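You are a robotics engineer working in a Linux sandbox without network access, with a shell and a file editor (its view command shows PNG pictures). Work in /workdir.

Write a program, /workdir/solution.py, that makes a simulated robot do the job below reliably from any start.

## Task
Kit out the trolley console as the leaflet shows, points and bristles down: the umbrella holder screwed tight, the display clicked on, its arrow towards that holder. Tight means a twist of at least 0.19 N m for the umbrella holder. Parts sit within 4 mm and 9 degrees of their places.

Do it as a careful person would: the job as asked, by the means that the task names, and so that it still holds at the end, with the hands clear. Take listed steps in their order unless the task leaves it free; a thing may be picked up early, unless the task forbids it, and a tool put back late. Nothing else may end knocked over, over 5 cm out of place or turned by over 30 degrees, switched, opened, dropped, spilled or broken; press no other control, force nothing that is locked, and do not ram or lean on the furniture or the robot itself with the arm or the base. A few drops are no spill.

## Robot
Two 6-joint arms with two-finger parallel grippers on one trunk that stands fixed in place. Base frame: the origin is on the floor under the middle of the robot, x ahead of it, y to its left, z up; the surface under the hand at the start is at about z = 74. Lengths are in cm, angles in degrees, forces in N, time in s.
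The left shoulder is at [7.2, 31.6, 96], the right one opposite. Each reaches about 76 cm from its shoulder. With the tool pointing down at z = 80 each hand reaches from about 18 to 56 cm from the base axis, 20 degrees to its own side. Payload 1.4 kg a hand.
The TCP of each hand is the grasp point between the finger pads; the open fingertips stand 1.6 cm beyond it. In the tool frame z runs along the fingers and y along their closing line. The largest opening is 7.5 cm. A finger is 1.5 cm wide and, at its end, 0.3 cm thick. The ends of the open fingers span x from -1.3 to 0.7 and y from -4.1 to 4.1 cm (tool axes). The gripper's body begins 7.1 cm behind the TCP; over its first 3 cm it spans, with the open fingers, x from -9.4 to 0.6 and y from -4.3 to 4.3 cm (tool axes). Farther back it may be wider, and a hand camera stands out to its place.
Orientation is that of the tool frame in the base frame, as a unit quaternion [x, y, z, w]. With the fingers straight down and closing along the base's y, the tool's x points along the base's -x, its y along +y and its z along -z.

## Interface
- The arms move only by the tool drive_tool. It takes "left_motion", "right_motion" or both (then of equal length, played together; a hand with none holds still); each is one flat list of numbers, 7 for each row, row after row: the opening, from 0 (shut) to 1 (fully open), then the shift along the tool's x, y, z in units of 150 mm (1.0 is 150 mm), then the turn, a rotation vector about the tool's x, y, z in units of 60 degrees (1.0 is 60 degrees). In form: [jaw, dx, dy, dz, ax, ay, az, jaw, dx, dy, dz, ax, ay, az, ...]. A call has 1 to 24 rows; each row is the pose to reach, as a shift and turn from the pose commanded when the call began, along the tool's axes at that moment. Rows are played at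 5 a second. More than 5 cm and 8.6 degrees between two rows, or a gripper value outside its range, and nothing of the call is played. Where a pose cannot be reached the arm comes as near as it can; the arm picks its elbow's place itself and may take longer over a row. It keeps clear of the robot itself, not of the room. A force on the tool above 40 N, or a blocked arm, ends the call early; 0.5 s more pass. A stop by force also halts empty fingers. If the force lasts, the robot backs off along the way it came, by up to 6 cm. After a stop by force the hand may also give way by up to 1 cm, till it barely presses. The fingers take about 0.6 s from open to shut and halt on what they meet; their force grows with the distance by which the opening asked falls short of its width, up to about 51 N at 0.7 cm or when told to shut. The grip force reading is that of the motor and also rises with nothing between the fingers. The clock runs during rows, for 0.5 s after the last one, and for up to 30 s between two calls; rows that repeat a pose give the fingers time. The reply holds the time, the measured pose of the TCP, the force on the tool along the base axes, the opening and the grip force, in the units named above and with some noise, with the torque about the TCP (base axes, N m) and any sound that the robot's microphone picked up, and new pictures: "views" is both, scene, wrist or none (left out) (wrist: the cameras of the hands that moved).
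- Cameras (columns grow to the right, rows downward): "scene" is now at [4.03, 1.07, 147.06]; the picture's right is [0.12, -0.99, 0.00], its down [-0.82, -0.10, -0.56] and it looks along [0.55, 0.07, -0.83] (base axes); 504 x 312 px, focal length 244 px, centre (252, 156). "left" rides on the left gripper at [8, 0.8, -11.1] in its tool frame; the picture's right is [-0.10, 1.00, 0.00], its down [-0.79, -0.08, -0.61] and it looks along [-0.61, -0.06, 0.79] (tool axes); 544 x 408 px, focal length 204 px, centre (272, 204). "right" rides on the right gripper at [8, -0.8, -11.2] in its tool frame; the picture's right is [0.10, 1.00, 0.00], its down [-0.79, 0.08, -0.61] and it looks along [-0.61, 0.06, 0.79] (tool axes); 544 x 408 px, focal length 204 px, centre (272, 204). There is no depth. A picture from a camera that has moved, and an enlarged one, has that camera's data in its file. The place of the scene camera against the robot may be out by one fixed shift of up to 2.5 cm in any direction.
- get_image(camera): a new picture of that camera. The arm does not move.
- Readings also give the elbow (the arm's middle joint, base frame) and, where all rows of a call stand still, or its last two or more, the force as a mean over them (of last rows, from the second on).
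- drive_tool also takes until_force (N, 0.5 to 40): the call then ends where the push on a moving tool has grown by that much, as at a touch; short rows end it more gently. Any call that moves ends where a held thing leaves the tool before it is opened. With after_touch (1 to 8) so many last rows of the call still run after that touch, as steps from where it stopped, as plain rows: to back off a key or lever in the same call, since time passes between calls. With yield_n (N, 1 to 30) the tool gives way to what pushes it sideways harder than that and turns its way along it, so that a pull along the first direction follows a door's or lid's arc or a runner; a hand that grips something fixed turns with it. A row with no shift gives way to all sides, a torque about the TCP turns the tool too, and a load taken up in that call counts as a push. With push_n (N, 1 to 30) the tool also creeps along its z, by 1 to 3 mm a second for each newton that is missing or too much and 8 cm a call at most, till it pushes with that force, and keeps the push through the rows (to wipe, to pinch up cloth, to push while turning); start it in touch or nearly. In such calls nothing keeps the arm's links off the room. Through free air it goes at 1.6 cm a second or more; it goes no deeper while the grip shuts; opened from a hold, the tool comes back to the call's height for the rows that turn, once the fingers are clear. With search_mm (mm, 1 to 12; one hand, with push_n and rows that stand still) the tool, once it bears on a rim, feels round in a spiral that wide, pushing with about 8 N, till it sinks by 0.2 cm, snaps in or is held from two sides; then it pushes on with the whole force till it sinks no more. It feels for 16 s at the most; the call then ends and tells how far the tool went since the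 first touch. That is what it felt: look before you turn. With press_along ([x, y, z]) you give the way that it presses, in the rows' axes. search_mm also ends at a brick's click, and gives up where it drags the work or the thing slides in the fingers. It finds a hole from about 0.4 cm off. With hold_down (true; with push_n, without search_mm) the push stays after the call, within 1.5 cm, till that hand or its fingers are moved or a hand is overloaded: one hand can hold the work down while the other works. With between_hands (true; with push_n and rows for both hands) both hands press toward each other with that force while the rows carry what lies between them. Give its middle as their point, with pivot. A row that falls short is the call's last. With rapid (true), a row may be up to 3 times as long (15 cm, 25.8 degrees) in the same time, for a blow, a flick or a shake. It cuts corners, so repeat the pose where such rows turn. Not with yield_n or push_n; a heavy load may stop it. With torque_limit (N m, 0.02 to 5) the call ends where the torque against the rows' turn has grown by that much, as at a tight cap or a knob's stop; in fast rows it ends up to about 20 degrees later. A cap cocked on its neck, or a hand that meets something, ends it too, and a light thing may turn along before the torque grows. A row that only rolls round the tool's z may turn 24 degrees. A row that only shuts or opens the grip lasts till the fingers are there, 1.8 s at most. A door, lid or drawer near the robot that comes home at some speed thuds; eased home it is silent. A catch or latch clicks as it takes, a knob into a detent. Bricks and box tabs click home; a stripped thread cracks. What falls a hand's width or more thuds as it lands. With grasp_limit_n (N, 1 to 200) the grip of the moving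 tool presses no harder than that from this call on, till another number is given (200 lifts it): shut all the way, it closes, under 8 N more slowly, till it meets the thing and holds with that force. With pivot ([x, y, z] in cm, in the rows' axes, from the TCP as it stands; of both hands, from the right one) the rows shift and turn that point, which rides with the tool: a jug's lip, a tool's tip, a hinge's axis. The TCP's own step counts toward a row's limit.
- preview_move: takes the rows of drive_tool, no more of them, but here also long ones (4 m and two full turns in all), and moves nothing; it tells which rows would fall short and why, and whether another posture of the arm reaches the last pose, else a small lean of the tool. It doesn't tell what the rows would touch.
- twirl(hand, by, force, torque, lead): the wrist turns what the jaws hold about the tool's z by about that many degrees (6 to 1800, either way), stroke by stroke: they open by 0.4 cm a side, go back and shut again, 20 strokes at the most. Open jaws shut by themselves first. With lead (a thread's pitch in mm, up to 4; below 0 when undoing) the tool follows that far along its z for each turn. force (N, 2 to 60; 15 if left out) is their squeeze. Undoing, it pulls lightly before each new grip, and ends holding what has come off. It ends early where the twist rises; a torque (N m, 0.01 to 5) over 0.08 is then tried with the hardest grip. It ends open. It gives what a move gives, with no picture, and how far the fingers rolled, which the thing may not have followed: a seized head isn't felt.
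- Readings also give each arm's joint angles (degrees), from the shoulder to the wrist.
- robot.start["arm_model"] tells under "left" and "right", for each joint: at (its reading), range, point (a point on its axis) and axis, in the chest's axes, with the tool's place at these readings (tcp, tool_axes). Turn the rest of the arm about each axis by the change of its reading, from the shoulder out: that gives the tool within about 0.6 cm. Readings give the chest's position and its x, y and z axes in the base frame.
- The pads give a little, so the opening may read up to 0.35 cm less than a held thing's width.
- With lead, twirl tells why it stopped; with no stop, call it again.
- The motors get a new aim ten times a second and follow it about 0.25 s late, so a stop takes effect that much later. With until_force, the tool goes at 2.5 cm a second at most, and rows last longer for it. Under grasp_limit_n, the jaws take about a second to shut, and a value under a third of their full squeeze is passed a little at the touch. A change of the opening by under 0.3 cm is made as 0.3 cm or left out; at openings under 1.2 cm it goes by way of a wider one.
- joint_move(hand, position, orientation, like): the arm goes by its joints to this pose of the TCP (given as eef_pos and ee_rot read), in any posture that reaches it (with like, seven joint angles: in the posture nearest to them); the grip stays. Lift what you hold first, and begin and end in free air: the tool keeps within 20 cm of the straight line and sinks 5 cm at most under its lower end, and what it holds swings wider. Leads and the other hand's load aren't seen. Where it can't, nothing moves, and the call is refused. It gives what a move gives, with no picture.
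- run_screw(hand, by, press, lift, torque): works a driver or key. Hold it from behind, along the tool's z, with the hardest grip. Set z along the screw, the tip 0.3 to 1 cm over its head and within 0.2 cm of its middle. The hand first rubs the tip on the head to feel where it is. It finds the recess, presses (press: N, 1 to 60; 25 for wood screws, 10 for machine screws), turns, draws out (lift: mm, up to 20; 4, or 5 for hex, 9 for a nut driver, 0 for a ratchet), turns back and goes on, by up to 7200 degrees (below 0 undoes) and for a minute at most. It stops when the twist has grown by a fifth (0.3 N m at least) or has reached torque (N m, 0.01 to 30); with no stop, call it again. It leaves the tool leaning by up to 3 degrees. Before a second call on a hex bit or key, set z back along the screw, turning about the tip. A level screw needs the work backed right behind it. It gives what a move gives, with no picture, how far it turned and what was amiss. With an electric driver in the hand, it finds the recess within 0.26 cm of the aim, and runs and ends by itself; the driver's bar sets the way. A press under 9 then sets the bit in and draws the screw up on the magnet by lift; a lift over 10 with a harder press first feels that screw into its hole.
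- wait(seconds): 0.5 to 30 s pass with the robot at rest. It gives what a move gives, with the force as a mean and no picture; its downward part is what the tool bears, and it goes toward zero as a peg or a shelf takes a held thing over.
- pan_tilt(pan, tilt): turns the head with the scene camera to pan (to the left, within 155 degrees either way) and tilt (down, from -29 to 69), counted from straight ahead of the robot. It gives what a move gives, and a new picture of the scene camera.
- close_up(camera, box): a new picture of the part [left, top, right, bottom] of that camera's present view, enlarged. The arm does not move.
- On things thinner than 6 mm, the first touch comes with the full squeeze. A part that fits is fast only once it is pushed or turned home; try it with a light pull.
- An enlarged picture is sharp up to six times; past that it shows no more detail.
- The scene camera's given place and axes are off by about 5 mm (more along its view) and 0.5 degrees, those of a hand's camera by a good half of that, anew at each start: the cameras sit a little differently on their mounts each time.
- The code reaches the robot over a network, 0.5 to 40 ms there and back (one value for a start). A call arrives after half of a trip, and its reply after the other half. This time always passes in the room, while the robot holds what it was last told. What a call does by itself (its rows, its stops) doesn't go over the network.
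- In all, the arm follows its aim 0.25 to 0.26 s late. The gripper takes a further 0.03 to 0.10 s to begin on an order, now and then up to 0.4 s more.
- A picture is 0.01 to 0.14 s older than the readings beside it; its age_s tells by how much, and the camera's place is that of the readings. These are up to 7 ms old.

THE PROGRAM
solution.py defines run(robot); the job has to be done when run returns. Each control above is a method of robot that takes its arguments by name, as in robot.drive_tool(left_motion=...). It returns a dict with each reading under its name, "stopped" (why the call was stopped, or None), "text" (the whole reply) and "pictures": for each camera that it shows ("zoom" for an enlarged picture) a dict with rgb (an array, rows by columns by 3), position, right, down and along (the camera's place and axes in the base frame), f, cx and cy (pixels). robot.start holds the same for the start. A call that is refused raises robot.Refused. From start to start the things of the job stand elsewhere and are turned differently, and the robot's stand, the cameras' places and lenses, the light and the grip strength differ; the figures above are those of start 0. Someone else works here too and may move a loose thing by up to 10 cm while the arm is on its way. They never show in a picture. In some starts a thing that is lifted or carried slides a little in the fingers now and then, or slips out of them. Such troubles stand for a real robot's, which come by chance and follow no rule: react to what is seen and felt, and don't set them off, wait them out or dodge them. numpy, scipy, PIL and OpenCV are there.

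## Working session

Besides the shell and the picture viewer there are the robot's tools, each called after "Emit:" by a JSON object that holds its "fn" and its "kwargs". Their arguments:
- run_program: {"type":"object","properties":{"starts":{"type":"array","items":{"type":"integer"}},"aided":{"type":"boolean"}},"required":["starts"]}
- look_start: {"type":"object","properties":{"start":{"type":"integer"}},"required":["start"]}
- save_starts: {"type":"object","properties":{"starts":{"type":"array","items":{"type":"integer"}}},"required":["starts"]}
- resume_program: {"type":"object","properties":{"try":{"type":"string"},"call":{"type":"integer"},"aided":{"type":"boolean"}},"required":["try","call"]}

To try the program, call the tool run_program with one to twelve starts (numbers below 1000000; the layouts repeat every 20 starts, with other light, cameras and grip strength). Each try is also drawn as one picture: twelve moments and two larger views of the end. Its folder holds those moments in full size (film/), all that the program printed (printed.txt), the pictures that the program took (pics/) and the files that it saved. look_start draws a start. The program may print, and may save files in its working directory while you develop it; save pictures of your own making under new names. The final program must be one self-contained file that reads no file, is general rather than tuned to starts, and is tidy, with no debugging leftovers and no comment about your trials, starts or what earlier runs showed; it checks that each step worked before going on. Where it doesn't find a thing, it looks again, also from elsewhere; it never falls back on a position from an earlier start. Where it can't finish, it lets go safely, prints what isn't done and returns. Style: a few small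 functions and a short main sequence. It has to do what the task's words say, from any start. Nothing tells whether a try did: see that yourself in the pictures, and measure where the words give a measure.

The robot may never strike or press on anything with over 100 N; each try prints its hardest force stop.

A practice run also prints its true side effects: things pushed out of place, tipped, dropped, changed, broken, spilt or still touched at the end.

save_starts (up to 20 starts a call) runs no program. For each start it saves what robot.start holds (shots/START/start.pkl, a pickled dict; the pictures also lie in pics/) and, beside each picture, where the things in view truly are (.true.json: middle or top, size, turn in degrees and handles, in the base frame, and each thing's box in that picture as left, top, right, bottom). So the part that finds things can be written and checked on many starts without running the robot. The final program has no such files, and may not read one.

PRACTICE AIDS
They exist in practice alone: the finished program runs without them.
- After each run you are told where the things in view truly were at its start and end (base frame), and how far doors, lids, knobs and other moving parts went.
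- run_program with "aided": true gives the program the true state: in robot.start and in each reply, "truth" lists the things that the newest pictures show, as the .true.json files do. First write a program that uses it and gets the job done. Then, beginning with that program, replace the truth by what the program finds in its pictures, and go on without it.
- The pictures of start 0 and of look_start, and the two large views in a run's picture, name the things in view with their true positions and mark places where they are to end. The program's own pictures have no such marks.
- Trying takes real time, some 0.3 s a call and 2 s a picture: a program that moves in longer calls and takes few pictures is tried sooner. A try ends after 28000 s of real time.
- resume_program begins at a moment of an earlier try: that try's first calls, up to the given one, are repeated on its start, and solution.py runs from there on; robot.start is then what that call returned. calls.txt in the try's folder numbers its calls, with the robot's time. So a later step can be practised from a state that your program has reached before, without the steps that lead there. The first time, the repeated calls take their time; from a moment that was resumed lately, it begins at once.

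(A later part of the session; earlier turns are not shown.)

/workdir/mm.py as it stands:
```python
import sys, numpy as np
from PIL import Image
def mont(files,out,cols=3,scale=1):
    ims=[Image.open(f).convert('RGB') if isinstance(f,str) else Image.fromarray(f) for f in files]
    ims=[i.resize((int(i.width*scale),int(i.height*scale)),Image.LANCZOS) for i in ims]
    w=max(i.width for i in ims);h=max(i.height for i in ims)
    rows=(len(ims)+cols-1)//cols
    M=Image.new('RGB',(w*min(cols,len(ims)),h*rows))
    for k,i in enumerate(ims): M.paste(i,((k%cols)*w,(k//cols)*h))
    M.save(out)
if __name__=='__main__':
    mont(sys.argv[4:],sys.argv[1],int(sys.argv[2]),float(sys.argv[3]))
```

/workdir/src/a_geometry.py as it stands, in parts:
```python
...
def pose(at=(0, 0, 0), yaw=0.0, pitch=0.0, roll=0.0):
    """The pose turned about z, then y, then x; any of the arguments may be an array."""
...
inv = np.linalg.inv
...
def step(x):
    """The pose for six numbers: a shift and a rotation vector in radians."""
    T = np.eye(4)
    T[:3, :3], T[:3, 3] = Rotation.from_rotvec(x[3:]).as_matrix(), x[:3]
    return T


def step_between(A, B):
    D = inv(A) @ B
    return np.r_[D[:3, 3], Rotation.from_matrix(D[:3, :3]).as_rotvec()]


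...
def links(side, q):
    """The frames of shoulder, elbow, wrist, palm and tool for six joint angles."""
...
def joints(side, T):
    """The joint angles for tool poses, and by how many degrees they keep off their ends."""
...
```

```bash
cd /workdir && cat src/c_kit.py src/d_vision.py dev.py t4.py src/exp0.py solution.py
```

```text
# ---------------------------------------------------------------- the kit

GREY, DARK, BLACK, WHITE, STEEL = (100, 100, 106), (55, 54, 56), (22, 22, 24), (225, 220, 215), (150, 145, 145)
WOOD, WOOD_SIDE, TABLE_TOP = (170, 120, 80), (105, 72, 42), (175, 155, 118)
ORANGE, YELLOW, GOLD, RED = (245, 115, 50), (235, 210, 50), (215, 165, 35), (185, 35, 30)
PINK, GREEN, BLUE, SCREEN = (215, 50, 95), (35, 100, 55), (45, 80, 165), (200, 205, 160)
DECK, BLOCK_TOP = 3.6, 2.4
TEE_HOLES = [(-5.5 + 2.8 * k, -6.6) for k in range(6)]


def console_solids():
    flat = DECK, DECK + 0.004
    holes = [(1.35, (-5.5, 5.0)), (0.9, (-5.5, 1.2)), (1.76, (7.2, -2.8))] + [(0.66, at) for at in TEE_HOLES]
    slots = [(10.2, 0.38, (1.4, 7.0)), (4.2, 0.53, (-3.8, -3.0)), (4.2, 0.53, (2.2, -3.0)), (1.64, 0.42, (11.2, -6.0))]
    return ([slab(27, 17.5, 0, DECK - 0.01, DARK, corner=2.2), slab(27, 17.5, DECK - 0.01, DECK, GREY, corner=2.2),
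             slab(1.85, 1.85, DECK, DECK + 0.45, ORANGE, (10.4, 0.4), 0.2), rod(0.8, DECK, 4.9, STEEL, (10.6, 5.8)),
             slab(7.4, 4.0, *flat, BLACK, (1.0, 2.2)), slab(22, 0.2, 0.7, 1.3, ORANGE, (0, -8.7))]
            + [rod(4.5, *flat, BLACK, (-10.2, y), 48) for y in (-5.4, 0, 5.4)]
            + [rod(width, *flat, BLACK, at) for width, at in holes]
            + [slab(long, wide, *flat, BLACK, at) for long, wide, at in slots])


def block_solids():
    return [slab(19, 24, 0, BLOCK_TOP - 0.01, WOOD_SIDE), slab(19, 24, BLOCK_TOP - 0.01, BLOCK_TOP, WOOD)]


def ball(colour):
    return [turned([(2.135 * np.sin(a), 2.135 * (1 - np.cos(a))) for a in np.linspace(0, np.pi, 17)], colour, sides=32)]


def tee(long, colour):
    return [turned([(0.05, 0), (0.23, 0.8), (0.23, long - 0.5)], colour),
            turned([(0.23, long - 1.0), (0.55, long - 0.15), (0.55, long)], colour)]


def chip(colour):
    return [disc(4.0, 0.33, 2.0, colour), disc(2.4, 0.34, 2.0, WHITE)]


def holder():
    return [rod(3.8, 0, 1.2, BLACK), rod(3.2, 1.2, 9.5, STEEL, sides=36), rod(2.7, 9.5, 9.505, BLACK, sides=36)]


def display():
    return [slab(4.4, 4.4, 0, 1.65, BLACK, corner=0.7), slab(3.4, 3.4, 1.65, 1.7, SCREEN)]


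def card():
    return [slab(10, 0.18, 0, 11, WHITE), slab(9.9, 0.02, 9.0, 10.9, GREEN, (0, -0.085))]


def finder():
    return ([slab(7.2, 3.8, 0, 9.8, WHITE, corner=0.8), slab(5.2, 0.1, 3.0, 7.8, BLACK, (0, -1.87))]
            + [rod(2.4, 9.8, 10.2, BLACK, (x, 0)) for x in (-1.6, 1.6)])


def pen():
    return [rod(1.15, 0, 5.8, WHITE), rod(1.35, 5.6, 9.6, BLUE)]


def pencil():
    return [turned([(0.03, 0), (0.35, 1.2), (0.35, 8.9)], GREEN)]


def cleaner():
    return [rod(1.55, 0, 8.0, GOLD), rod(1.8, 7.0, 9.1, GOLD)]


def fork():
    return [slab(2.2, 0.9, 3.4, 7.6, RED, corner=0.3)] + [slab(0.4, 0.22, 0, 3.4, STEEL, (x, 0)) for x in (-0.5, 0.5)]


def make_parts(gear, tees):
    P = lambda name, solids, block, at, place: Thing(name, solids, pose(at), block)
    return [
        P("umbrella holder", holder(), gear, (5.4, -0.4, 2.4), (10.6, 5.8, DECK)),
        P("display", display(), gear, (5.5, -7.8, 2.4), (10.4, 0.4, DECK)),
        P("orange ball", ball(ORANGE), tees, (0, 7.8, 1.87), (-10.2, 5.4, 2.0)),
        P("yellow ball", ball(YELLOW), tees, (-6.2, 7.8, 1.87), (-10.2, 0, 2.0)),
        P("white ball", ball(WHITE), tees, (6.2, 7.8, 1.87), (-10.2, -5.4, 2.0)),
        P("score card", card(), gear, (3.4, 10.0, 0.4), (1.4, 7.0, 0.8)),
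        P("laser finder", finder(), gear, (-4.3, 2.8, 2.4), (1.0, 2.2, 0.8)),
        P("marker pen", pen(), tees, (6.6, -4.5, 0.4), (-5.5, 5.0, 0.8)),
        P("score pencil", pencil(), tees, (2.2, -4.5, 0.4), (-5.5, 1.2, 0.8)),
        P("blue chip", chip(BLUE), tees, (-4.5, 1.0, 0.4), (2.2, -3.0, 2.0)),
        P("red chip", chip(RED), tees, (4.5, 1.0, 0.4), (-3.8, -3.0, 2.0)),
        P("groove cleaner", cleaner(), gear, (-0.5, -8.8, 0.4), (7.2, -2.8, 0.8)),
        P("pitch fork", fork(), gear, (-5.5, -8.8, 0.4), (11.2, -6.0, 0.8)),
        P("short tee 1", tee(5.4, PINK), tees, (-2.2, -9.0, 0.4), (*TEE_HOLES[5], 0.8)),
        P("short tee 2", tee(5.4, PINK), tees, (-6.6, -4.5, 0.4), (*TEE_HOLES[4], 0.8)),
        P("long tee 1", tee(7.0, WHITE), tees, (6.6, -9.0, 0.4), (*TEE_HOLES[3], 0.8)),
        P("long tee 2", tee(7.0, WHITE), tees, (2.2, -9.0, 0.4), (*TEE_HOLES[2], 0.8)),
        P("long tee 3", tee(7.0, WHITE), tees, (-6.6, -9.0, 0.4), (*TEE_HOLES[1], 0.8)),
        P("long tee 4", tee(7.0, WHITE), tees, (-2.2, -4.5, 0.4), (*TEE_HOLES[0], 0.8))]


def gripper_solids(opening):
    section = [(1.6, -0.4, 0.3, 0.25), (0, -0.9, 0.6, 0.5), (-7.1, -4.5, 0.6, 2.6)]
    fingers = [Solid([(x, s * (opening / 2 + y), z) for z, back, front, thick in section for x in (back, front) for y in (0, thick)])
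               for s in (-1, 1)]
    return fingers + [slab(10, 10, -10.1, -7.1, at=(-4.4, 0)), rod(7, -20, -10, at=(-4.4, 0))]


# ---------------------------------------------------------------- fitting shapes to the edges in pictures

def given_pose(picture):
    T = np.eye(4)
    axes = np.c_[picture["right"], picture["down"], picture["along"]]
    T[:3, :3], T[:3, 3] = Rotation.from_matrix(axes).as_matrix(), picture["position"]
    return T


class View:
    """A picture, with the pose that its camera is believed to have."""

    def __init__(self, picture, camera):
        self.rgb, self.camera, self.f = picture["rgb"], camera, picture["f"]
        self.centre = np.array([picture["cx"], picture["cy"]]) - 0.5
        self.size = np.array(self.rgb.shape[1::-1])
        self.tints, self.slope_maps = tints(self.rgb), {}

    def pixels(self, points):
        p = carry(inv(self.camera), points)
        return p[..., :2] / np.maximum(p[..., 2:], 1e-3) * self.f + self.centre

    def rays(self, pixels):
        return unit(np.c_[(pixels - self.centre) / self.f, np.ones(len(pixels))]) @ self.camera[:3, :3].T

    def shows(self, pixels, border=3):
        return ((pixels > border) & (pixels < self.size - 1 - border)).all(-1)

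    def slopes(self, pixels, blur):
        """The change of the tints along the picture's columns and rows."""
        if blur not in self.slope_maps:
            soft = cv2.GaussianBlur(self.tints, (0, 0), blur)
            scale = np.full_like(soft, 1.25 * np.hypot(blur, 1))
            scale[..., 0] /= cv2.GaussianBlur(soft[..., 0], (0, 0), 6 + 2 * blur)
            self.slope_maps[blur] = [cv2.Sobel(soft, -1, d, 1 - d, ksize=1) * scale for d in (1, 0)]
        pixels = np.clip(pixels, -9, 9999).astype(np.float32)
        return [cv2.remap(m, pixels, None, cv2.INTER_LINEAR) for m in self.slope_maps[blur]]

    def first_met(self, pixels, things):
        """The solid that each pixel shows, and its tint."""
        rays, nearest = self.rays(pixels), np.full(len(pixels), np.inf)
        met, tint = np.zeros(len(pixels), np.int64), np.tile(tints(TABLE_TOP), (len(pixels), 1))
        for thing in things:
            T = inv(thing.pose)
            eye, own_rays = (T @ self.camera)[:3, 3], rays @ T[:3, :3].T
            for solid in thing.solids:
                depth = solid.depth(eye, own_rays)
                nearer = depth < nearest
                nearest[nearer], met[nearer], tint[nearer] = depth[nearer], id(solid), solid.tint
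        return met, tint


class Edges:
    """The points at which a view should show edges of some things, and what lies on both sides."""

    def __init__(self, view, things, others, spacing=4.0):
        self.view = view
        found = []
        for number, thing in enumerate(things):
            T = thing.pose
            for solid in thing.solids:
                points, runs, outward = solid.outline((inv(T) @ view.camera)[:3, 3])
                pixels = view.pixels(carry(T, points))
                length = norm(view.pixels(carry(T, points + runs)) - pixels) * view.shows(pixels)
                keep = np.diff(np.floor(np.cumsum(length) / spacing + 0.5), prepend=0) > 0
                found.append((carry(T, points[keep]), outward[keep] @ T[:3, :3].T,
                              np.full(keep.sum(), id(solid)), np.full(keep.sum(), number)))
        points, outward, solid, owner = (np.concatenate(column) for column in zip(*found))
        normals, pixels, n = unit(outward @ view.camera[:3, :2]), view.pixels(points), len(points)
        met, tint = view.first_met(np.vstack([pixels - 0.8 * normals, pixels + 2 * normals]), [*things, *others])
        change = np.c_[np.log(tint[n:, 0] / tint[:n, 0]), tint[n:, 1:] - tint[:n, 1:]]
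        keep = (met[:n] == solid) & (norm(change) > 0.1)
        self.points, self.normals, self.owner, self.solid = points[keep], normals[keep], owner[keep], solid[keep]
        self.change = change[keep]

    def strength(self, pixels, blur):
        """How well the picture shows the expected edges at these pixels (any number of tries x edges)."""
        along_x, along_y = self.view.slopes(pixels, blur)
        normals, change = self.normals.astype(np.float32), self.change.astype(np.float32)
        slope = along_x * normals[:, :1] + along_y * normals[:, 1:]
        bright = slope[..., 0] * np.where(change[:, 0] < 0, -1, 1).astype(np.float32)
        bright = np.maximum(bright, -bright * np.clip(1.6 - 1.6 * abs(change[:, 0]), 0, 1))
        hue = change[:, 1:] / np.maximum(norm(change[:, 1:]), 0.4)[:, None]
        colour = slope[..., 1] * hue[:, 0] + slope[..., 2] * hue[:, 1]
        return np.maximum(np.hypot(bright, np.maximum(colour, 0)) + np.minimum(colour, 0), 0)

    def score(self, motions, blur):
        """The share of the edges that is seen, for each of many motions of the things."""
        strength = self.strength(self.view.pixels(carry(motions, self.points)), blur)
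        return (strength ** 2 / (strength ** 2 + 0.2 ** 2)).sum(1) / max(len(self.points), 1)

    def offsets(self, motion, reach):
        """How many pixels outward the likeliest edge lies from each point, and how clear it is."""
        steps = np.arange(-np.ceil(reach) - 1, np.ceil(reach) + 2)
        pixels = self.view.pixels(carry(motion, self.points)) + steps[:, None, None] * self.normals
        s = self.strength(pixels, 1.0 if reach < 12 else 2.0)
        peaks = np.where((s[1:-1] > s[:-2]) & (s[1:-1] >= s[2:]), s[1:-1], 0)
        clear = peaks ** 2 / (peaks ** 2 + 0.12 ** 2)
        best = (peaks / (peaks + 0.5) * np.exp(-(steps[1:-1, None] / reach) ** 2)).argmax(0)
        each = np.arange(len(best))
        before, at, after = s[best, each], s[best + 1, each], s[best + 2, each]
        between = np.clip((after - before) / np.maximum(2 * (2 * at - before - after), 1e-6), -0.5, 0.5)
        return steps[best + 1] + between, clear[best, each]

    def leverage(self, motion, frame):
        """By how many pixels each edge moves outward for a small step of the frame."""
        points = carry(motion, self.points)
        p = carry(inv(self.view.camera), points)
        way = np.c_[self.normals, -(self.normals * p[:, :2]).sum(1) / p[:, 2]] * (self.view.f / p[:, 2:])
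        way = way @ self.view.camera[:3, :3].T @ frame[:3, :3]
        return np.c_[way, np.cross(carry(inv(frame), points), way)]


def spread(shift, turn):
    """The covariance of a step, from deviations in cm and degrees."""
    return np.diag(np.r_[np.ones(3) * shift, np.radians(np.ones(3) * turn)] ** 2 + 1e-10)


class Fit:
    """The motion of some things, about a frame and within a spread, that lays their edges on the pictures' edges."""

    def __init__(self, views, things, others, frame, doubt):
        self.frame, self.trust = frame, inv(doubt)
        self.x, self.seen, self.count, self.doubt = np.zeros(6), 0.0, 0, doubt
        self.edges = self.edges_at(views, things, others, 6.0)
        if self.edges:
            reach = max(self.blur_of(e, doubt) for e in self.edges)
            results = [self.settle(x, min(2.5 * reach, 6 + reach / 2)) for x in self.guesses(doubt, reach)]
            self.x = max(results, key=lambda r: r[1] - 0.002 * r[0] @ self.trust @ r[0])[0]
            self.edges = self.edges_at(views, things, others, 3.0)
        if self.edges:
            self.x, self.seen, self.doubt = self.settle(self.x, 3)
            self.count = sum(len(e.points) for e in self.edges)

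    @property
    def motion(self):
        return self.frame @ step(self.x) @ inv(self.frame)

    def edges_at(self, views, things, others, spacing):
        moved = [Thing(t.name, t.solids, self.motion @ t.pose) for t in things]
        edges = [Edges(view, moved, others, spacing) for view in views]
        for e in edges:
            e.points = carry(inv(self.motion), e.points)
        return [e for e in edges if len(e.points) > 5]

    def blur_of(self, edges, doubt):
        J = edges.leverage(np.eye(4), self.frame)
        return np.sqrt(np.percentile((J @ doubt * J).sum(1), 75))

    def guesses(self, doubt, reach, tries=2500):
        """A few different steps from which to start."""
        if reach < 2.5:
            return [np.zeros(6)]
        xs = 1.2 * np.random.default_rng(0).standard_normal((tries, 6)) @ np.linalg.cholesky(doubt).T
        motions = np.tile(np.eye(4), (tries, 1, 1))
        motions[:, :3, :3], motions[:, :3, 3] = Rotation.from_rotvec(xs[:, 3:]).as_matrix(), xs[:, :3]
        motions = self.frame @ motions @ inv(self.frame)
        score = sum(e.score(motions, 2.0 if self.blur_of(e, doubt) < 12 else 4.0) * len(e.points) for e in self.edges)
        return [np.zeros(6), *xs[np.argsort(-score)[:5]]]

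    def settle(self, x, reach):
        """Gauss-Newton steps with a shrinking search; gives the step, the share of edges seen and the covariance."""
        for reach in [r for r in reach * 0.7 ** np.arange(12) if r > 2.5] + [2.5, 2, 2]:
            frame = self.frame @ step(x)
            motion = frame @ inv(self.frame)
            J = np.vstack([e.leverage(motion, frame) for e in self.edges])
            offset, clear = np.hstack([e.offsets(motion, reach) for e in self.edges])
            change = np.zeros(6)
            for width in (reach, reach / 2, reach / 3):
                weight = 0.5 * clear / (1 + ((offset - J @ change) / width) ** 2) ** 2 / width ** 2
                normal = J.T * weight @ J / 4 + self.trust
                change = np.linalg.solve(normal, J.T * weight @ offset / 4 - self.trust @ x)
            x = step_between(self.frame, frame @ step(change))
        self.agree = clear * np.exp(-((offset - J @ change) / 1.5) ** 2)
        return x, self.agree.mean(), inv(normal)
import glob,pickle,time,collections,sys
for f in sorted(glob.glob('/workdir/src/[a-y]_*.py')): exec(compile(open(f).read(),f,'exec'))
from mm import mont
np.set_printoptions(precision=2,suppress=True,linewidth=170)
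def draw(fit,k=0,s=2):
    e=fit.edges[k];im=cv2.resize(e.view.rgb,None,fx=s,fy=s,interpolation=cv2.INTER_CUBIC)
    off,cl=e.offsets(fit.motion,2)
    for u,o,c in zip(e.view.pixels(carry(fit.motion,e.points)),off,cl):
        cv2.circle(im,tuple(np.round(((u+.5)*s-.5)*16).astype(int)),14,(0,255,0) if c>.3 and abs(o)<1 else (255,0,255),-1,cv2.LINE_AA,4)
    return im
def read_pose(r,side):
    T=np.eye(4);T[:3,:3]=Rotation.from_quat(r[side+'_ee_rot']).as_matrix();T[:3,3]=r[side+'_eef_pos'];return T
from dev import *
out=[];ims=[]
for s in map(int,sys.argv[1:]):
    B,log=pickle.load(open(f'runs/006_start{s}/log.pkl','rb'))
    t0=time.time()
    con=Thing('console',console_solids(),B['console']);gear=Thing('gear',block_solids(),B['gear']);tees=Thing('tee',block_solids(),B['tee'])
    parts=make_parts(gear,tees);al=[con,gear,tees,*parts]
    vs=[View(r['pictures']['zoom'],given_pose(r['pictures']['zoom'])) for n,r in log[1:4]]
    f=Fit(vs,al,[],vs[0].camera,spread(1.5,.5));C=inv(f.motion)@vs[0].camera
    print(s,'scene',round(f.seen,2),C[:3,3]-vs[0].camera[:3,3],np.degrees(f.x[3:]),round(time.time()-t0,2))
    for v in vs: v.camera=C
    for v,b in zip(vs,(con,tees,gear)):
        g=[b]+[p for p in parts if p.parent is b]
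        f=Fit([v],g,[t for t in al if t not in g],b.pose,spread([.2,.2,0],[0,0,1]));b.pose=f.motion@b.pose;ims.append(draw(f))
    sc=[]
    for n,r in log[4:]:
        side=n.split()[0];p=r['pictures'][side];v=View(p,given_pose(p));T=read_pose(r,side);t0=time.time()
        f=Fit([v],al,[Thing('g',gripper_solids(7.5),T)],T@pose([0,0,-8]),spread(1,3))
        sc.append(f.seen);ims.append(draw(f))
        out.append(dict(s=s,side=side,T=T,C=v.camera,Ct=inv(f.motion)@v.camera,seen=f.seen,doubt=f.doubt,n=n,r=r,bases=[b.pose for b in al[:3]]))
    print(np.array(sc),time.time()-t0)
pickle.dump(out,open('fits.pkl','wb'))
mont([ims[i] for i in (0,1,2,4,14,28)],'pics/a.png',2,.85)
import numpy as np, pickle, json, time, os
from scipy.spatial.transform import Rotation as Rot
np.set_printoptions(precision=2,suppress=True,linewidth=160)
def down(yaw=0,tilt=0):
    return Rot.from_euler('z',yaw,degrees=True)*Rot.from_euler('y',180-tilt,degrees=True)
class A:
    def __init__(s,robot,side):
        s.robot=robot;s.side=side;s.jaw=1;s.take(robot.start);s.cp=s.p;s.cR=s.R
    def take(s,r):
        s.r=r;s.p=np.array(r[s.side+'_eef_pos']);s.R=Rot.from_quat(r[s.side+'_ee_rot']);s.F=np.array(r[s.side+'_force']);return r
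    def jm(s,p,R):
        s.take(s.robot.joint_move(hand=s.side,position=[float(x) for x in p],orientation=[float(x) for x in R.as_quat()]));s.cp=np.array(p,float);s.cR=R;s.show('jm')
    def show(s,n):
        print(n,s.side,s.r['clock'],'cmd',s.cp,'err',s.p-s.cp,(s.R*s.cR.inv()).as_rotvec(degrees=True),'F',s.F,s.r[s.side+'_gripper_width'],s.r[s.side+'_grasp_force'],s.r['stopped'])
    def go(s,p,R=None,step=2.0,jaw=None,hold=0,**k):
        R=s.cR if R is None else R
        if jaw is not None:s.jaw=jaw
        d=s.cR.inv().apply(np.array(p)-s.cp);w=(s.cR.inv()*R).as_rotvec(degrees=True)
        n=int(min(24-hold,max(1,np.ceil(np.linalg.norm(d)/step),np.ceil(np.linalg.norm(w)/6))))
        rows=[[s.jaw,*(d*min(i,n)/n/15),*(w*min(i,n)/n/60)] for i in range(1,n+1+hold)]
        r=s.take(s.robot.drive_tool(**{s.side+'_motion':[float(x) for r in rows for x in r]},**k))
        s.cp=np.array(p,float);s.cR=R;s.show('go')
        if r['stopped']: s.cp=s.p;print([l for l in r['text'].split('\n') if not l.startswith(('left_','right_','chest','head'))])
        return r
def things(robot):
    r=robot.get_image(camera='scene');return {t['name']:t for t in r['truth']}
def loc(t,v):
    return np.array(t['centre'])*[1,1,0]+Rot.from_euler('z',t['yaw'],degrees=True).apply(v)
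import cv2
import numpy as np
from scipy.spatial.transform import Rotation

TABLE = 74.0
UP = np.array([0.0, 0.0, 1.0])


# ---------------------------------------------------------------- poses (4 x 4, cm and degrees)

def pose(at=(0, 0, 0), yaw=0.0, pitch=0.0, roll=0.0):
    """The pose turned about z, then y, then x; any of the arguments may be an array."""
    angles = np.stack(np.broadcast_arrays(yaw, pitch, roll, np.asarray(at)[..., 0])[:3], -1)
    T = np.zeros(angles.shape[:-1] + (4, 4))
    T[..., :3, :3] = Rotation.from_euler("ZYX", angles.reshape(-1, 3), True).as_matrix().reshape(T.shape[:-2] + (3, 3))
    T[..., :3, 3] = at
    T[..., 3, 3] = 1
    return T


inv = np.linalg.inv


def norm(v):
    return np.linalg.norm(v, axis=-1)


def unit(v):
    return v / (norm(v)[..., None] + 1e-12)


def wrap(angle):
    return (angle + 180) % 360 - 180


def carry(T, points):
    """The points (n x 3) in the frame in which T is given."""
    return np.asarray(points) @ np.swapaxes(T[..., :3, :3], -1, -2) + T[..., None, :3, 3]


def shifted(T, by):
    return pose(by) @ T


def yaw_of(T):
    return np.degrees(np.arctan2(T[..., 1, 0], T[..., 0, 0]))


def step(x):
    """The pose for six numbers: a shift and a rotation vector in radians."""
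    T = np.eye(4)
    T[:3, :3], T[:3, 3] = Rotation.from_rotvec(x[3:]).as_matrix(), x[:3]
    return T


def step_between(A, B):
    D = inv(A) @ B
    return np.r_[D[:3, 3], Rotation.from_matrix(D[:3, :3]).as_rotvec()]


def gap_between(A, B):
    """How far two poses lie apart, in cm and in degrees."""
    x = step_between(A, B)
    return norm(x[:3]), np.degrees(norm(x[3:]))


# ---------------------------------------------------------------- the arms' links

SHOULDER = {"left": np.array([6.0, 30.0, 96.0]), "right": np.array([6.0, -30.0, 96.0])}
SHOULDER_OUT, UPPER_ARM, FOREARM, FOREARM_RISE, WRIST, PALM, PALM_OUT = 2.0, 26.4, 25.22, 13.76, 7.4, 16.65, 4.4
JOINT_RANGE = np.array([[-140, 140], [-40, 118], [24, 175], [-88, 88], [-80, 80], [-118, 118]], float)


def links(side, q):
    """The frames of shoulder, elbow, wrist, palm and tool for six joint angles."""
    q = np.moveaxis(np.asarray(q, float), -1, 0)
    shoulder = pose(SHOULDER[side], q[0]) @ pose([SHOULDER_OUT, 0, 0], pitch=q[1])
    elbow = shoulder @ pose([0, 0, UPPER_ARM], pitch=q[2] - FOREARM_RISE)
    wrist = elbow @ pose([0, 0, FOREARM], pitch=q[3] + FOREARM_RISE)
    palm = wrist @ pose([0, 0, WRIST], roll=q[4])
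    return shoulder, elbow, wrist, palm, palm @ pose(yaw=q[5]) @ pose([PALM_OUT, 0, PALM])


def joints(side, T):
    """The joint angles for tool poses, and by how many degrees they keep off their ends."""
    x, z = T[..., :3, 0], T[..., :3, 2]
    palm = T[..., :3, 3] - PALM * z - PALM_OUT * x - SHOULDER[side]
    out = unit(palm * [1, 1, 0])
    across = np.cross(UP, out)
    dip = np.arctan2((z * out).sum(-1), z[..., 2])
    far = norm(palm[..., :2]) - WRIST * np.sin(dip) - SHOULDER_OUT
    high = palm[..., 2] - WRIST * np.cos(dip)
    stretch = (far ** 2 + high ** 2 - UPPER_ARM ** 2 - FOREARM ** 2) / (2 * UPPER_ARM * FOREARM)
    bend = np.arccos(np.clip(stretch, -1, 1))
    lean = np.arctan2(far, high) - np.arctan2(FOREARM * np.sin(bend), UPPER_ARM + FOREARM * np.cos(bend))
    unrolled = np.cos(dip)[..., None] * out - np.sin(dip)[..., None] * UP
    roll = np.arctan2((np.cross(unrolled, x) * z).sum(-1), (unrolled * x).sum(-1))
    swing = -np.arcsin(np.clip((z * across).sum(-1), -1, 1))
    q = np.stack([np.arctan2(out[..., 1], out[..., 0]), lean, bend, dip - lean - bend, swing, roll], -1)
    q = wrap(np.degrees(q) + [0, 0, FOREARM_RISE, -FOREARM_RISE, 0, 0])
    slack = np.minimum(q - JOINT_RANGE[:, 0], JOINT_RANGE[:, 1] - q).min(-1)
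    return q, slack - 100 * np.maximum(stretch - 1, 0)


def tool_pose(at, heading, lean=0.0):
    """Fingers down, the camera on the side opposite to the heading, the tips leaning out along it."""
    return pose(at, heading, 180 - np.asarray(lean))
import pickle
def run(robot):
    log=[]
    def jm(side,T):
        try:
            return robot.joint_move(hand=side,position=T[:3,3].tolist(),orientation=Rotation.from_matrix(T[:3,:3]).as_quat().tolist())
        except robot.Refused as e: print('refused',side,joints(side,T),e)
    park={'left':tool_pose([22,50,100],50,10),'right':tool_pose([22,-50,100],-50,10)}
    for s in park: jm(s,park[s])
    r=robot.pan_tilt(pan=0,tilt=56);log.append(('scene',r))
    p=r['pictures']['scene']
    T={t['name']:t for t in robot.start['truth']+r['truth']}
    def P(n,v=(0,0,0)): return pose([*T[n]['centre'][:2],74],T[n]['yaw'])@pose(v)
    B={'console':P('trolley console'),'tee':P('marker pen',[-6.6,4.5,0]),'gear':P('groove cleaner',[.5,8.8,0])}
    for n,b in B.items():
        d=b[:3,3]+[0,0,3]-p['position'];u=np.array([d@p['right'],d@p['down']])/(d@p['along'])*p['f']+[p['cx'],p['cy']];h=26*p['f']/(d@p['along'])
        log.append(('zoom '+n,robot.close_up(camera='scene',box=[float(x) for x in (u[0]-h,u[1]-h*.62,u[0]+h,u[1]+h*.62)])))
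    rng=np.random.default_rng(0)
    for side,n,N in (('left','console',10),('left','tee',4),('right','console',10),('right','gear',4)):
        k=0
        for it in range(3000):
            c=B[n][:3,3];d=c-SHOULDER[side]
            hd=np.degrees(np.arctan2(d[1],d[0]))+rng.uniform(-80,80)
            G=tool_pose([*c[:2]+rng.uniform(-7,7,2),{'console':82,'tee':86,'gear':89}[n]],hd,rng.uniform(-5,30))@pose(roll=rng.uniform(-20,20))@pose([0,0,-rng.uniform(5,14)])
            if n=='console' and G[2,3]<91: continue
            if joints(side,G)[1]<3 or G[0,3]>c[0]+3: continue
            r=jm(side,G)
            if r is None: continue
            im=robot.get_image(camera=side);im.update({a:b for a,b in r.items() if a not in im});log.append((side+' '+n,im));k+=1
            if k==N: break
        if n!='console': jm(side,park[side])
    pickle.dump((B,log),open('log.pkl','wb'))
    print(' '*3000)
```

```bash
cd /workdir && sed -i 's/n=n,r=r,bases/n=n,r={k:v for k,v in r.items() if k not in ("pictures","truth")},bases/' t4.py && python3 t4.py 0 1 2 3 4 5 6 7 8 9
```

```text
0 scene 0.76 [ 0.48 -0.67 -1.75] [-0.41  0.08  0.16] 0.76
[0.83 0.75 0.74 0.85 0.81 0.83 0.84 0.85 0.84 0.76 0.73 0.8  0.79 0.76 0.72 0.73 0.79 0.72 0.72 0.72 0.71 0.74 0.72 0.7  0.64 0.73 0.72 0.76] 0.25960397720336914
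1 scene 0.73 [ 0.69 -0.48 -2.33] [-0.5  -0.13 -0.41] 0.64
[0.79 0.78 0.81 0.89 0.77 0.85 0.81 0.82 0.83 0.74 0.73 0.78 0.73 0.8  0.74 0.79 0.8  0.75 0.72 0.73 0.72 0.8  0.78 0.77 0.69 0.69 0.75 0.74] 0.20684432983398438
2 scene 0.75 [ 1.08 -0.03 -1.61] [-0.13  0.77  0.23] 0.71
[0.77 0.74 0.78 0.84 0.83 0.8  0.82 0.73 0.79 0.84 0.75 0.75 0.72 0.78 0.81 0.83 0.82 0.74 0.81 0.76 0.72 0.74 0.77 0.76 0.65 0.68 0.61 0.72] 0.1300981044769287
3 scene 0.72 [ 0.36 -0.28 -2.48] [ 0.15 -0.23  0.01] 0.7
[0.69 0.7  0.67 0.78 0.74 0.69 0.69 0.71 0.79 0.7  0.7  0.74 0.7  0.66 0.75 0.75 0.75 0.78 0.75 0.72 0.73 0.76 0.78 0.79 0.69 0.66 0.7  0.64] 0.186492919921875
4 scene 0.68 [-0.23 -0.08 -1.83] [ 0.41  0.65 -0.02] 0.7
[0.67 0.76 0.67 0.65 0.67 0.7  0.69 0.7  0.77 0.71 0.73 0.7  0.65 0.74 0.77 0.78 0.81 0.7  0.71 0.76 0.71 0.77 0.79 0.82 0.74 0.72 0.73 0.69] 0.2224876880645752
5 scene 0.74 [-0.12 -0.62 -1.78] [ 0.08  0.02 -0.19] 0.76
[0.72 0.7  0.71 0.76 0.78 0.7  0.78 0.82 0.83 0.71 0.77 0.74 0.75 0.72 0.79 0.83 0.81 0.84 0.8  0.75 0.76 0.74 0.77 0.83 0.73 0.71 0.67 0.71] 0.15637969970703125
6 scene 0.74 [-0.85 -0.27 -0.83] [ 0.02 -0.22  0.19] 0.68
[0.76 0.8  0.81 0.84 0.79 0.81 0.76 0.78 0.77 0.75 0.82 0.76 0.78 0.69 0.74 0.75 0.8  0.71 0.79 0.76 0.75 0.76 0.8  0.77 0.7  0.74 0.74 0.76] 0.19348740577697754
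7 scene 0.74 [-0.35 -0.5  -0.92] [0.1  0.44 0.05] 0.62
[0.73 0.76 0.76 0.82 0.82 0.73 0.75 0.82 0.75 0.72 0.73 0.74 0.73 0.74 0.81 0.8  0.75 0.81 0.78 0.81 0.81 0.81 0.77 0.82 0.75 0.76 0.78 0.72] 0.22741127014160156
8 scene 0.72 [-0.12  0.07 -1.38] [ 0.05 -0.02  0.29] 0.67
[0.74 0.71 0.71 0.76 0.79 0.81 0.83 0.86 0.75 0.77 0.77 0.74 0.8  0.76 0.76 0.7  0.69 0.78 0.85 0.78 0.75 0.68 0.83 0.76 0.75 0.73 0.66 0.68] 0.24695515632629395
9 scene 0.69 [-0.12 -0.91 -1.64] [0.22 0.72 0.11] 0.66
[0.75 0.84 0.73 0.69 0.78 0.73 0.76 0.75 0.75 0.74 0.78 0.77 0.74 0.75 0.75 0.76 0.76 0.8  0.73 0.76 0.75 0.76 0.83 0.74 0.75 0.75 0.67 0.77] 0.17728590965270996
```

```bash
cd /workdir && cat > t5.py <<'E'
from dev import *
from scipy.optimize import least_squares
F=pickle.load(open('fits.pkl','rb'))
for s in range(10):
  for side in ('left','right'):
    D=[f for f in F if f['s']==s and f['side']==side]
    q=np.array([joints(side,f['T'])[0] for f in D]);X=inv(D[0]['T'])@D[0]['C']
    Tt=[f['Ct']@inv(X) for f in D]
    raw=np.array([np.r_[a[:3,3]-f['T'][:3,3],np.degrees(Rotation.from_matrix(a[:3,:3]@f['T'][:3,:3].T).as_rotvec())] for a,f in zip(Tt,D)])
    def res(p,show=False):
        M=links(side,q+p[:6])[-1]@X@step(np.r_[p[6:9],np.radians(p[9:12])])@inv(X)
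        r=np.array([np.r_[a[:3,3]-m[:3,3],np.degrees(Rotation.from_matrix(a[:3,:3]@m[:3,:3].T).as_rotvec())] for a,m in zip(Tt,M)])
        if show: return r
        return np.r_[(r/[.1,.1,.1,.3,.3,.3]).ravel(),p[:6]/3,p[6:9]/.3,p[9:12]/.3]
    o=least_squares(res,np.zeros(12))
    print(s,side[0],'raw',raw.mean(0),'|dq',o.x[:6],'he',o.x[6:],'res',res(o.x,1).std(0))
E
python3 t5.py
```

```text
0 l raw [-0.45  0.08  0.28  1.21 -0.81  0.99] |dq [-0.7  -0.16  0.85 -0.98 -1.78 -1.07] he [ 0.19  0.12 -0.73 -0.09  0.22  0.1 ] res [0.04 0.09 0.06 0.25 0.17 0.23]
0 r raw [-0.34 -0.17 -0.2  -1.04 -1.08  4.75] |dq [ 0.11  0.5   0.24 -0.82 -0.67 -4.94] he [-0.06 -0.11 -0.63 -0.35 -0.05 -0.08] res [0.16 0.12 0.2  0.36 0.24 0.28]
1 l raw [ 0.26  0.28 -0.5  -0.44  1.32  1.67] |dq [ 0.44  1.2  -1.1   1.07  0.36 -1.46] he [ 0.19  0.18  0.23  0.06 -0.06 -0.12] res [0.07 0.14 0.06 0.23 0.15 0.16]
1 r raw [-0.25  0.88  0.66 -0.2  -4.51  1.96] |dq [ 1.27 -1.99  3.46 -4.76  1.48 -1.39] he [ 0.35 -0.06 -0.6  -0.78  0.03 -0.09] res [0.14 0.32 0.33 0.39 0.24 0.26]
2 l raw [ 0.16  0.31 -0.15  3.1   0.4  -0.13] |dq [-0.18  1.63 -1.91  2.18 -2.27  0.56] he [-0.24  0.05 -0.15 -0.11  0.07  0.13] res [0.1  0.25 0.13 0.3  0.29 0.18]
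2 r raw [-0.26  0.84  0.75  3.09 -4.07 -2.1 ] |dq [ 1.31 -2.89  5.74 -7.96  0.4   3.42] he [-0.15  0.7  -0.91 -0.02 -0.21 -0.08] res [0.2  0.53 0.45 0.37 0.41 0.19]
3 l raw [-0.18 -0.34  0.18 -1.25 -1.8   0.68] |dq [-0.31 -1.07  2.62 -3.41 -0.06 -1.06] he [-0.04 -0.04 -0.56 -0.19  0.02  0.01] res [0.17 0.26 0.18 0.21 0.15 0.35]
3 r raw [-0.44 -0.7  -1.05 -3.18  4.12  1.14] |dq [-0.26  4.38 -6.18  6.9   1.31 -2.16] he [ 0.12  0.21  0.06  0.22 -0.13 -0.16] res [0.22 0.45 0.2  0.29 0.51 0.32]
4 l raw [-0.38 -0.04 -0.11 -1.89  0.91  2.59] |dq [ 0.34  0.13  0.68 -0.48  0.56 -3.06] he [-0.15  0.2  -0.29 -0.38 -0.27 -0.21] res [0.16 0.13 0.12 0.3  0.17 0.3 ]
4 r raw [ 0.22  0.39  0.25 -1.08 -3.18 -0.41] |dq [ 1.06 -0.91  2.75 -3.89  2.13  0.49] he [ 0.12  0.42 -0.33 -0.64 -0.28 -0.24] res [0.24 0.32 0.27 0.33 0.32 0.37]
5 l raw [ 0.48 -0.06 -0.92 -0.85  1.62 -0.98] |dq [ 0.86  0.68 -0.37  0.64  2.01  1.27] he [-0.11 -0.01  0.93  0.12 -0.23 -0.13] res [0.08 0.09 0.11 0.16 0.16 0.15]
5 r raw [ 0.24  0.15 -0.57  0.57 -0.59  0.67] |dq [-0.33 -0.14  1.13 -1.43 -1.26 -0.97] he [ 0.14 -0.09  0.32 -0.2  -0.43 -0.39] res [0.1  0.11 0.15 0.29 0.23 0.23]
6 l raw [ 0.09 -0.43  0.25  0.06 -0.97  1.27] |dq [-0.66 -0.1   1.04 -1.56 -1.33 -1.55] he [-0.03  0.51 -0.15 -0.34 -0.09 -0.08] res [0.07 0.09 0.1  0.24 0.18 0.28]
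6 r raw [-0.38  0.18  0.93 -2.19 -2.2   1.02] |dq [ 1.08 -1.59  2.   -1.52  2.39 -1.22] he [ 0.16  0.26 -0.43 -0.26 -0.2  -0.22] res [0.16 0.18 0.25 0.43 0.65 0.22]
7 l raw [-0.    0.27 -0.41  1.78  0.83 -0.36] |dq [-0.04  1.   -0.91  1.24 -0.71  0.81] he [0.03 0.16 0.01 0.37 0.1  0.08] res [0.08 0.12 0.09 0.22 0.19 0.19]
7 r raw [-0.1  -0.02 -0.1  -0.76 -0.71 -0.11] |dq [ 0.32 -0.22  0.86 -1.    0.9  -0.  ] he [ 0.03 -0.01 -0.18  0.14 -0.16 -0.14] res [0.08 0.14 0.08 0.33 0.13 0.17]
8 l raw [ 0.37  0.13 -0.93 -0.38  1.06  0.39] |dq [ 0.62  1.   -0.57  0.73  1.06 -0.02] he [-0.03 -0.07  0.61 -0.12  0.02  0.03] res [0.1  0.16 0.13 0.44 0.16 0.42]
8 r raw [ 0.08 -1.73 -1.69 -2.19  6.95 -0.27] |dq [-1.87  3.58 -5.35  8.68 -1.39 -1.28] he [-0.21 -0.11  1.51  0.49 -0.06 -0.01] res [0.37 0.44 0.35 0.2  0.35 0.58]
9 l raw [-0.26  0.92 -1.21  2.29  4.49  3.07] |dq [ 0.85  3.69 -5.42  6.32 -1.32 -2.09] he [-0.27 -0.18  0.21  0.36 -0.3  -0.18] res [0.16 0.23 0.21 0.18 0.34 0.38]
9 r raw [ 0.35 -0.06 -0.34  0.62  1.81  1.38] |dq [-0.81  1.49 -1.18  1.27 -1.79 -1.51] he [0.12 0.57 0.29 0.13 0.21 0.11] res [0.06 0.09 0.12 0.14 0.2  0.21]
```

```bash
cd /workdir && cat > t6.py <<'E'
from dev import *
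F=pickle.load(open('fits.pkl','rb'))
for s,side in ((8,'right'),(9,'left'),(2,'right')):
    D=[f for f in F if f['s']==s and f['side']==side]
    X=inv(D[0]['T'])@D[0]['C'];print(s,side)
    for f in D:
        a=f['Ct']@inv(X);x=step_between(f['T'],a)
        print(joints(side,f['T'])[0].round().astype(int),'base',a[:3,3]-f['T'][:3,3],np.degrees(Rotation.from_matrix(a[:3,:3]@f['T'][:3,:3].T).as_rotvec()).round(1),'tool',x[:3],np.degrees(x[3:]).round(1))
E
python3 t6.py
```

```text
8 right
[ 28  49  43  64  -4 -42] base [-0.75 -1.94 -1.83] [-2.8  7.1 -0.7] tool [2.58 0.39 0.95] [-5.4  5.2  1.6]
[35 37 68 49 13 12] base [ 0.64 -1.91 -1.96] [-3.5  6.8  0.5] tool [ 1.03 -1.78  1.92] [ 0.3  7.5 -1.7]
[48 29 81 53 26 71] base [ 1.18 -2.66 -1.81] [-4.6  5.9  0.6] tool [-1.15 -2.13  2.42] [ 5.7  3.4 -3.4]
[35 41 60 61  4 53] base [ 0.27 -2.41 -2.24] [-3.6  7.  -0.3] tool [-0.56 -2.63  1.91] [5.8 5.4 0.1]
[35 54 40 57  4 36] base [-0.05 -2.76 -2.09] [-3.4  7.1 -0.9] tool [ 0.67 -3.16  1.24] [4.1 6.7 0.9]
[24 55 36 70  0 39] base [-0.87 -2.58 -1.73] [-1.9  7.6 -1.3] tool [ 0.57 -3.    1.04] [4.1 6.6 1.6]
[26 34 72 53 -3 57] base [ 0.33 -1.86 -1.87] [-2.1  6.9  0. ] tool [-0.99 -1.97  1.47] [5.4 4.7 0.8]
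[29 40 61 55 -5 -7] base [ 0.03 -1.79 -1.85] [-2.7  6.9 -0.3] tool [ 1.7  -1.51  1.2 ] [-1.7  7.1  1.4]
[32 47 53 51  4 20] base [ 0.04 -2.21 -2.01] [-3.2  7.2 -0. ] tool [ 1.24 -2.37  1.33] [1.7 7.7 0. ]
[39 59 32 74 19 53] base [-0.42 -3.06 -1.58] [-3.4  7.2 -0.8] tool [ 0.16 -3.09  1.58] [ 5.3  5.9 -1.3]
[15 30 69 70 19 29] base [ 0.02 -1.25 -1.19] [-0.8  7.4 -0.5] tool [ 0.08 -0.96  1.43] [ 2.6  6.8 -1.6]
[ 23   3  94  74  12 -46] base [ 0.21 -0.73 -1.07] [-2.1  6.5 -0.5] tool [ 0.57 -0.17  1.17] [-5.3  4.3 -0.7]
[-12  17  93  53 -15 -30] base [ 0.25  0.62 -1.13] [2.2 6.7 0.4] tool [0.03 0.4  1.25] [-4.1  5.5  1.8]
[ -3  -2 108  55 -18 -23] base [ 0.27  0.38 -1.33] [1.2 7.  0.2] tool [0.2  0.05 1.4 ] [-3.4  5.9  2.2]
9 left
[-24  41  66  42   1 -10] base [-0.02  0.6  -1.24] [1.9 4.4 2.7] tool [0.74 0.71 0.92] [-2.1  4.5 -2.4]
[-29  48  50  60  22  60] base [-0.58  1.3  -1.36] [3.5 5.2 3.1] tool [ 1.75 -0.79  0.44] [ 3.2  3.9 -4.9]
[-26  51  46  61  10   0] base [-0.44  1.11 -1.13] [2.8 5.  3.2] tool [1.24 0.92 0.57] [-1.5  5.1 -3.7]
[-28  28  85  36  10  41] base [-0.29  1.07 -1.36] [2.7 4.9 3.2] tool [ 1.63 -0.17  0.62] [ 2.   5.  -3.6]
[-34  59  35  55   3  37] base [-0.82  1.48 -1.71] [3.1 4.9 3.3] tool [ 2.22 -0.68  0.63] [ 2.2  5.4 -3.3]
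[-35  39  64  49  -5  11] base [ 0.04  1.15 -1.3 ] [3.  4.  2.9] tool [1.32 0.66 0.93] [-0.5  5.4 -2. ]
[-40  39  67  43  -7  21] base [-0.01  1.12 -1.46] [3.1 3.8 2.6] tool [1.54 0.18 0.99] [ 0.7  5.3 -1.6]
[-33  56  36  59   7  18] base [-0.63  1.54 -1.43] [3.4 4.9 3.7] tool [2.1  0.4  0.48] [-0.2  5.9 -3.9]
[-42  42  59  52 -10  14] base [ 0.27  1.09 -1.09] [3.  2.9 2.6] tool [1.15 0.58 0.89] [-0.3  4.7 -1.5]
[-25  41  62  46   6  -6] base [ 0.09  0.95 -1.33] [2.5 4.7 3.1] tool [0.85 1.09 0.87] [-2.3  4.8 -3.1]
[-19  26  78  58 -24 -27] base [ 0.25  0.63 -0.9 ] [1.7 3.1 2.8] tool [0.11 0.37 1.06] [-3.2  3.  -0.8]
[  3  15  95  42  -1 -36] base [ 0.2   0.03 -1.08] [-0.3  4.5  3. ] tool [0.27 0.2  1.05] [-3.8  2.8 -2.6]
[ 1 51 38 81 12 19] base [-1.21  0.22 -0.5 ] [0.7 5.6 3.6] tool [ 1.3  -0.13  0.23] [ 0.2  5.  -4.5]
[ -6  49  43  70  -6 -56] base [-0.54  0.54 -1.12] [1.  4.8 3.3] tool [0.17 0.96 0.94] [-5.1  1.6 -2.5]
2 right
[ 39  45  55  67 -21  -6] base [-0.2   1.35  0.4 ] [ 3.1 -3.6 -1.8] tool [-0.88  1.11  0.21] [ 0.8 -5.  -0. ]
[ 44  51  39  79  -5 -23] base [0.27 1.68 0.06] [ 3.8 -3.1 -2.2] tool [-1.64  0.39  0.26] [ 1.9 -4.7  1.9]
[44 38 61 72 22 67] base [-0.75  1.36  0.54] [ 5.1 -4.3 -2.2] tool [ 0.93  0.92 -0.99] [-5.  -1.7  4.5]
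[ 32  26  80  50  -5 -43] base [-0.56  0.95  1.23] [ 3.4 -4.  -2. ] tool [-1.19  0.52 -1.03] [ 3.7 -3.8  1.7]
[ 37  43  58  62 -24 -54] base [-0.21  1.1   0.74] [ 3.  -3.2 -2.1] tool [-1.33  0.12 -0.11] [ 4.1 -2.7  0.2]
[41 20 95 40 13 12] base [-0.84  1.28  1.  ] [ 4.9 -3.8 -1.9] tool [-0.33  1.39 -1.14] [-1.4 -5.2  3.6]
[ 27  36  65  71 -18 -75] base [0.14 0.66 0.71] [ 2.2 -4.1 -2.1] tool [-0.81 -0.31 -0.46] [ 4.9 -1.2  0.6]
[ 38  40  63  60  -3 -57] base [-0.57  1.3   0.84] [ 4.  -3.5 -1.8] tool [-1.49  0.29 -0.64] [ 4.2 -3.3  1.8]
[ 56  15 101  48  27  74] base [-1.32  1.62  0.87] [ 6.1 -3.  -1.7] tool [ 1.2   1.19 -1.5 ] [-5.  -1.   4.7]
[40 23 87 53  4 54] base [-0.56  1.12  0.98] [ 4.4 -4.  -2.4] tool [ 0.6   1.14 -0.93] [-4.7 -3.3  2.9]
[  3   6 104  53  -8 -56] base [ 0.05 -0.08  1.13] [ 0.7 -5.2 -2.2] tool [-0.26 -0.25 -1.08] [ 4.7 -2.9  1.5]
[ 9 12 95 52 16 39] base [0.32 0.09 1.25] [ 2.8 -5.1 -2.2] tool [-0.75  0.28 -1.01] [-3.6 -2.9  4.2]
[ -7  18  92  56 -26 -36] base [ 0.08 -0.44  0.88] [-0.2 -4.6 -2.1] tool [-0.26 -0.22 -0.92] [ 3.2 -4.  -0.1]
[ 1 29 78 83  7 60] base [ 0.5  -0.16 -0.12] [ 0.1 -5.5 -2.5] tool [-0.4   0.36  0.05] [-4.7 -2.2  3.1]
```

```bash
cd /workdir && cat > t5.py <<'E'
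from dev import *
from scipy.optimize import least_squares
F=pickle.load(open('fits.pkl','rb'))
for s in range(10):
  for side in ('left','right'):
    D=[f for f in F if f['s']==s and f['side']==side]
    q=np.array([joints(side,f['T'])[0] for f in D]);X=inv(D[0]['T'])@D[0]['C']
    Tt=[f['Ct']@inv(X) for f in D]
    def res(p,show=False):
        M=pose(p[12:15])@links(side,q+p[:6])[-1]@X@step(np.r_[p[6:9],np.radians(p[9:12])])@inv(X)
        r=np.array([np.r_[a[:3,3]-m[:3,3],np.degrees(Rotation.from_matrix(a[:3,:3]@m[:3,:3].T).as_rotvec())] for a,m in zip(Tt,M)])
        if show: return r
        return np.r_[(r/[.1,.1,.1,.3,.3,.3]).ravel(),p[:6]/3,p[6:9]/.3,p[9:12]/.3,p[12:]/3]
    o=least_squares(res,np.zeros(15))
    print(s,side[0],'dq',o.x[:6],'he',o.x[6:12],'base',o.x[12:],'res',res(o.x,1).std(0))
E
python3 t5.py
```

```text
0 l dq [-0.49  0.15  0.12 -0.63 -1.71 -0.88] he [ 0.19  0.07 -0.67 -0.06  0.21  0.1 ] base [-0.23 -0.11 -0.04] res [0.04 0.08 0.04 0.26 0.14 0.23]
0 r dq [-0.47  0.74 -0.24 -0.58 -0.78 -5.49] he [-0.15  0.01 -0.75 -0.34  0.02 -0.01] base [-0.32  0.51 -0.18] res [0.12 0.12 0.19 0.33 0.23 0.27]
1 l dq [ 0.16  0.46 -0.01  0.91  0.29 -1.72] he [ 0.21  0.1   0.23 -0.06 -0.05 -0.11] base [ 0.42  0.1  -0.02] res [0.05 0.09 0.07 0.22 0.11 0.16]
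1 r dq [ 0.06  1.52  2.91 -8.38  0.96 -2.49] he [ 0.37  0.03 -0.46 -0.31  0.02 -0.11] base [-1.95  0.24  2.32] res [0.16 0.1  0.11 0.29 0.24 0.22]
2 l dq [-0.43  0.33 -0.2   2.1  -2.45  0.31] he [-0.13  0.16 -0.3  -0.25 -0.04  0.01] base [ 0.75 -0.34 -0.24] res [0.06 0.11 0.07 0.31 0.23 0.18]
2 r dq [ 0.12  0.94  3.01 -9.48 -0.07  2.37] he [-0.17  0.44 -0.34  0.23 -0.07  0.02] base [-2.22 -0.37  1.79] res [0.18 0.14 0.14 0.25 0.3  0.19]
3 l dq [ 0.34  0.68  0.21 -3.19  0.2  -0.5 ] he [-0.02 -0.07 -0.31  0.13 -0.04 -0.04] base [-1.07 -0.16  0.43] res [0.2  0.2  0.11 0.11 0.13 0.31]
3 r dq [ 0.56  1.98 -5.84  9.12  1.57 -1.43] he [ 0.13  0.38 -0.36  0.07 -0.26 -0.25] base [ 1.32 -0.33 -2.05] res [0.24 0.3  0.23 0.32 0.53 0.32]
4 l dq [ 0.09  1.06 -0.59 -0.67  0.59 -3.29] he [-0.16  0.32 -0.15  0.07 -0.24 -0.18] base [-0.45  0.57  0.11] res [0.06 0.1  0.1  0.2  0.14 0.28]
4 r dq [ 0.14  0.68  1.38 -4.72  1.77 -0.29] he [ 0.12  0.3   0.14 -0.13 -0.21 -0.2 ] base [-1.35  0.32  0.84] res [0.24 0.23 0.19 0.27 0.27 0.34]
5 l dq [ 0.76  0.92  0.32 -0.27  1.99  1.17] he [-0.12 -0.1   1.    0.11 -0.22 -0.12] base [-0.02  0.12  0.6 ] res [0.06 0.08 0.11 0.16 0.17 0.15]
5 r dq [-0.59  0.53 -1.2   0.07 -1.3  -1.2 ] he [ 0.16  0.1   0.3  -0.07 -0.4  -0.37] base [-0.44  0.09 -0.71] res [0.07 0.12 0.11 0.27 0.2  0.23]
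6 l dq [-0.09  0.35  0.23 -1.44 -1.06 -1.08] he [-0.13  0.44  0.05 -0.15 -0.1  -0.06] base [-0.49 -0.22  0.14] res [0.06 0.08 0.07 0.22 0.18 0.26]
6 r dq [ 0.86 -0.46  1.47 -2.21  2.29 -1.41] he [ 0.17  0.26 -0.42 -0.19 -0.17 -0.19] base [-0.49  0.04  0.62] res [0.16 0.12 0.26 0.42 0.64 0.21]
7 l dq [-0.    0.55 -0.77  1.7  -0.76  0.84] he [ 0.04  0.23 -0.12  0.26  0.08  0.06] base [ 0.24 -0.2  -0.39] res [0.07 0.1  0.09 0.21 0.2  0.2 ]
7 r dq [ 0.23  1.03 -0.53 -1.03  0.86 -0.11] he [ 0.01  0.11 -0.18  0.24 -0.16 -0.13] base [-0.53 -0.13  0.23] res [0.05 0.08 0.07 0.31 0.15 0.17]
8 l dq [ 0.31  0.28 -0.04  1.    1.01 -0.32] he [-0.04 -0.    0.51 -0.18  0.05  0.05] base [ 0.42  0.14 -0.4 ] res [0.05 0.11 0.15 0.45 0.17 0.42]
8 r dq [-0.41  0.62 -9.67 16.48 -1.19  0.1 ] he [-0.24  0.59  0.1   0.11 -0.17 -0.07] base [ 2.67 -0.14 -5.39] res [0.21 0.18 0.2  0.18 0.31 0.56]
9 l dq [ 0.38  1.32 -5.29  9.13 -1.55 -2.51] he [-0.25  0.19 -0.05 -0.09 -0.25 -0.16] base [ 1.23 -0.13 -2.2 ] res [0.15 0.13 0.08 0.18 0.26 0.36]
9 r dq [-0.62  0.83 -0.18  1.1  -1.7  -1.35] he [ 0.14  0.51  0.23 -0.02  0.22  0.11] base [ 0.41 -0.04 -0.03] res [0.05 0.07 0.11 0.12 0.18 0.22]
```

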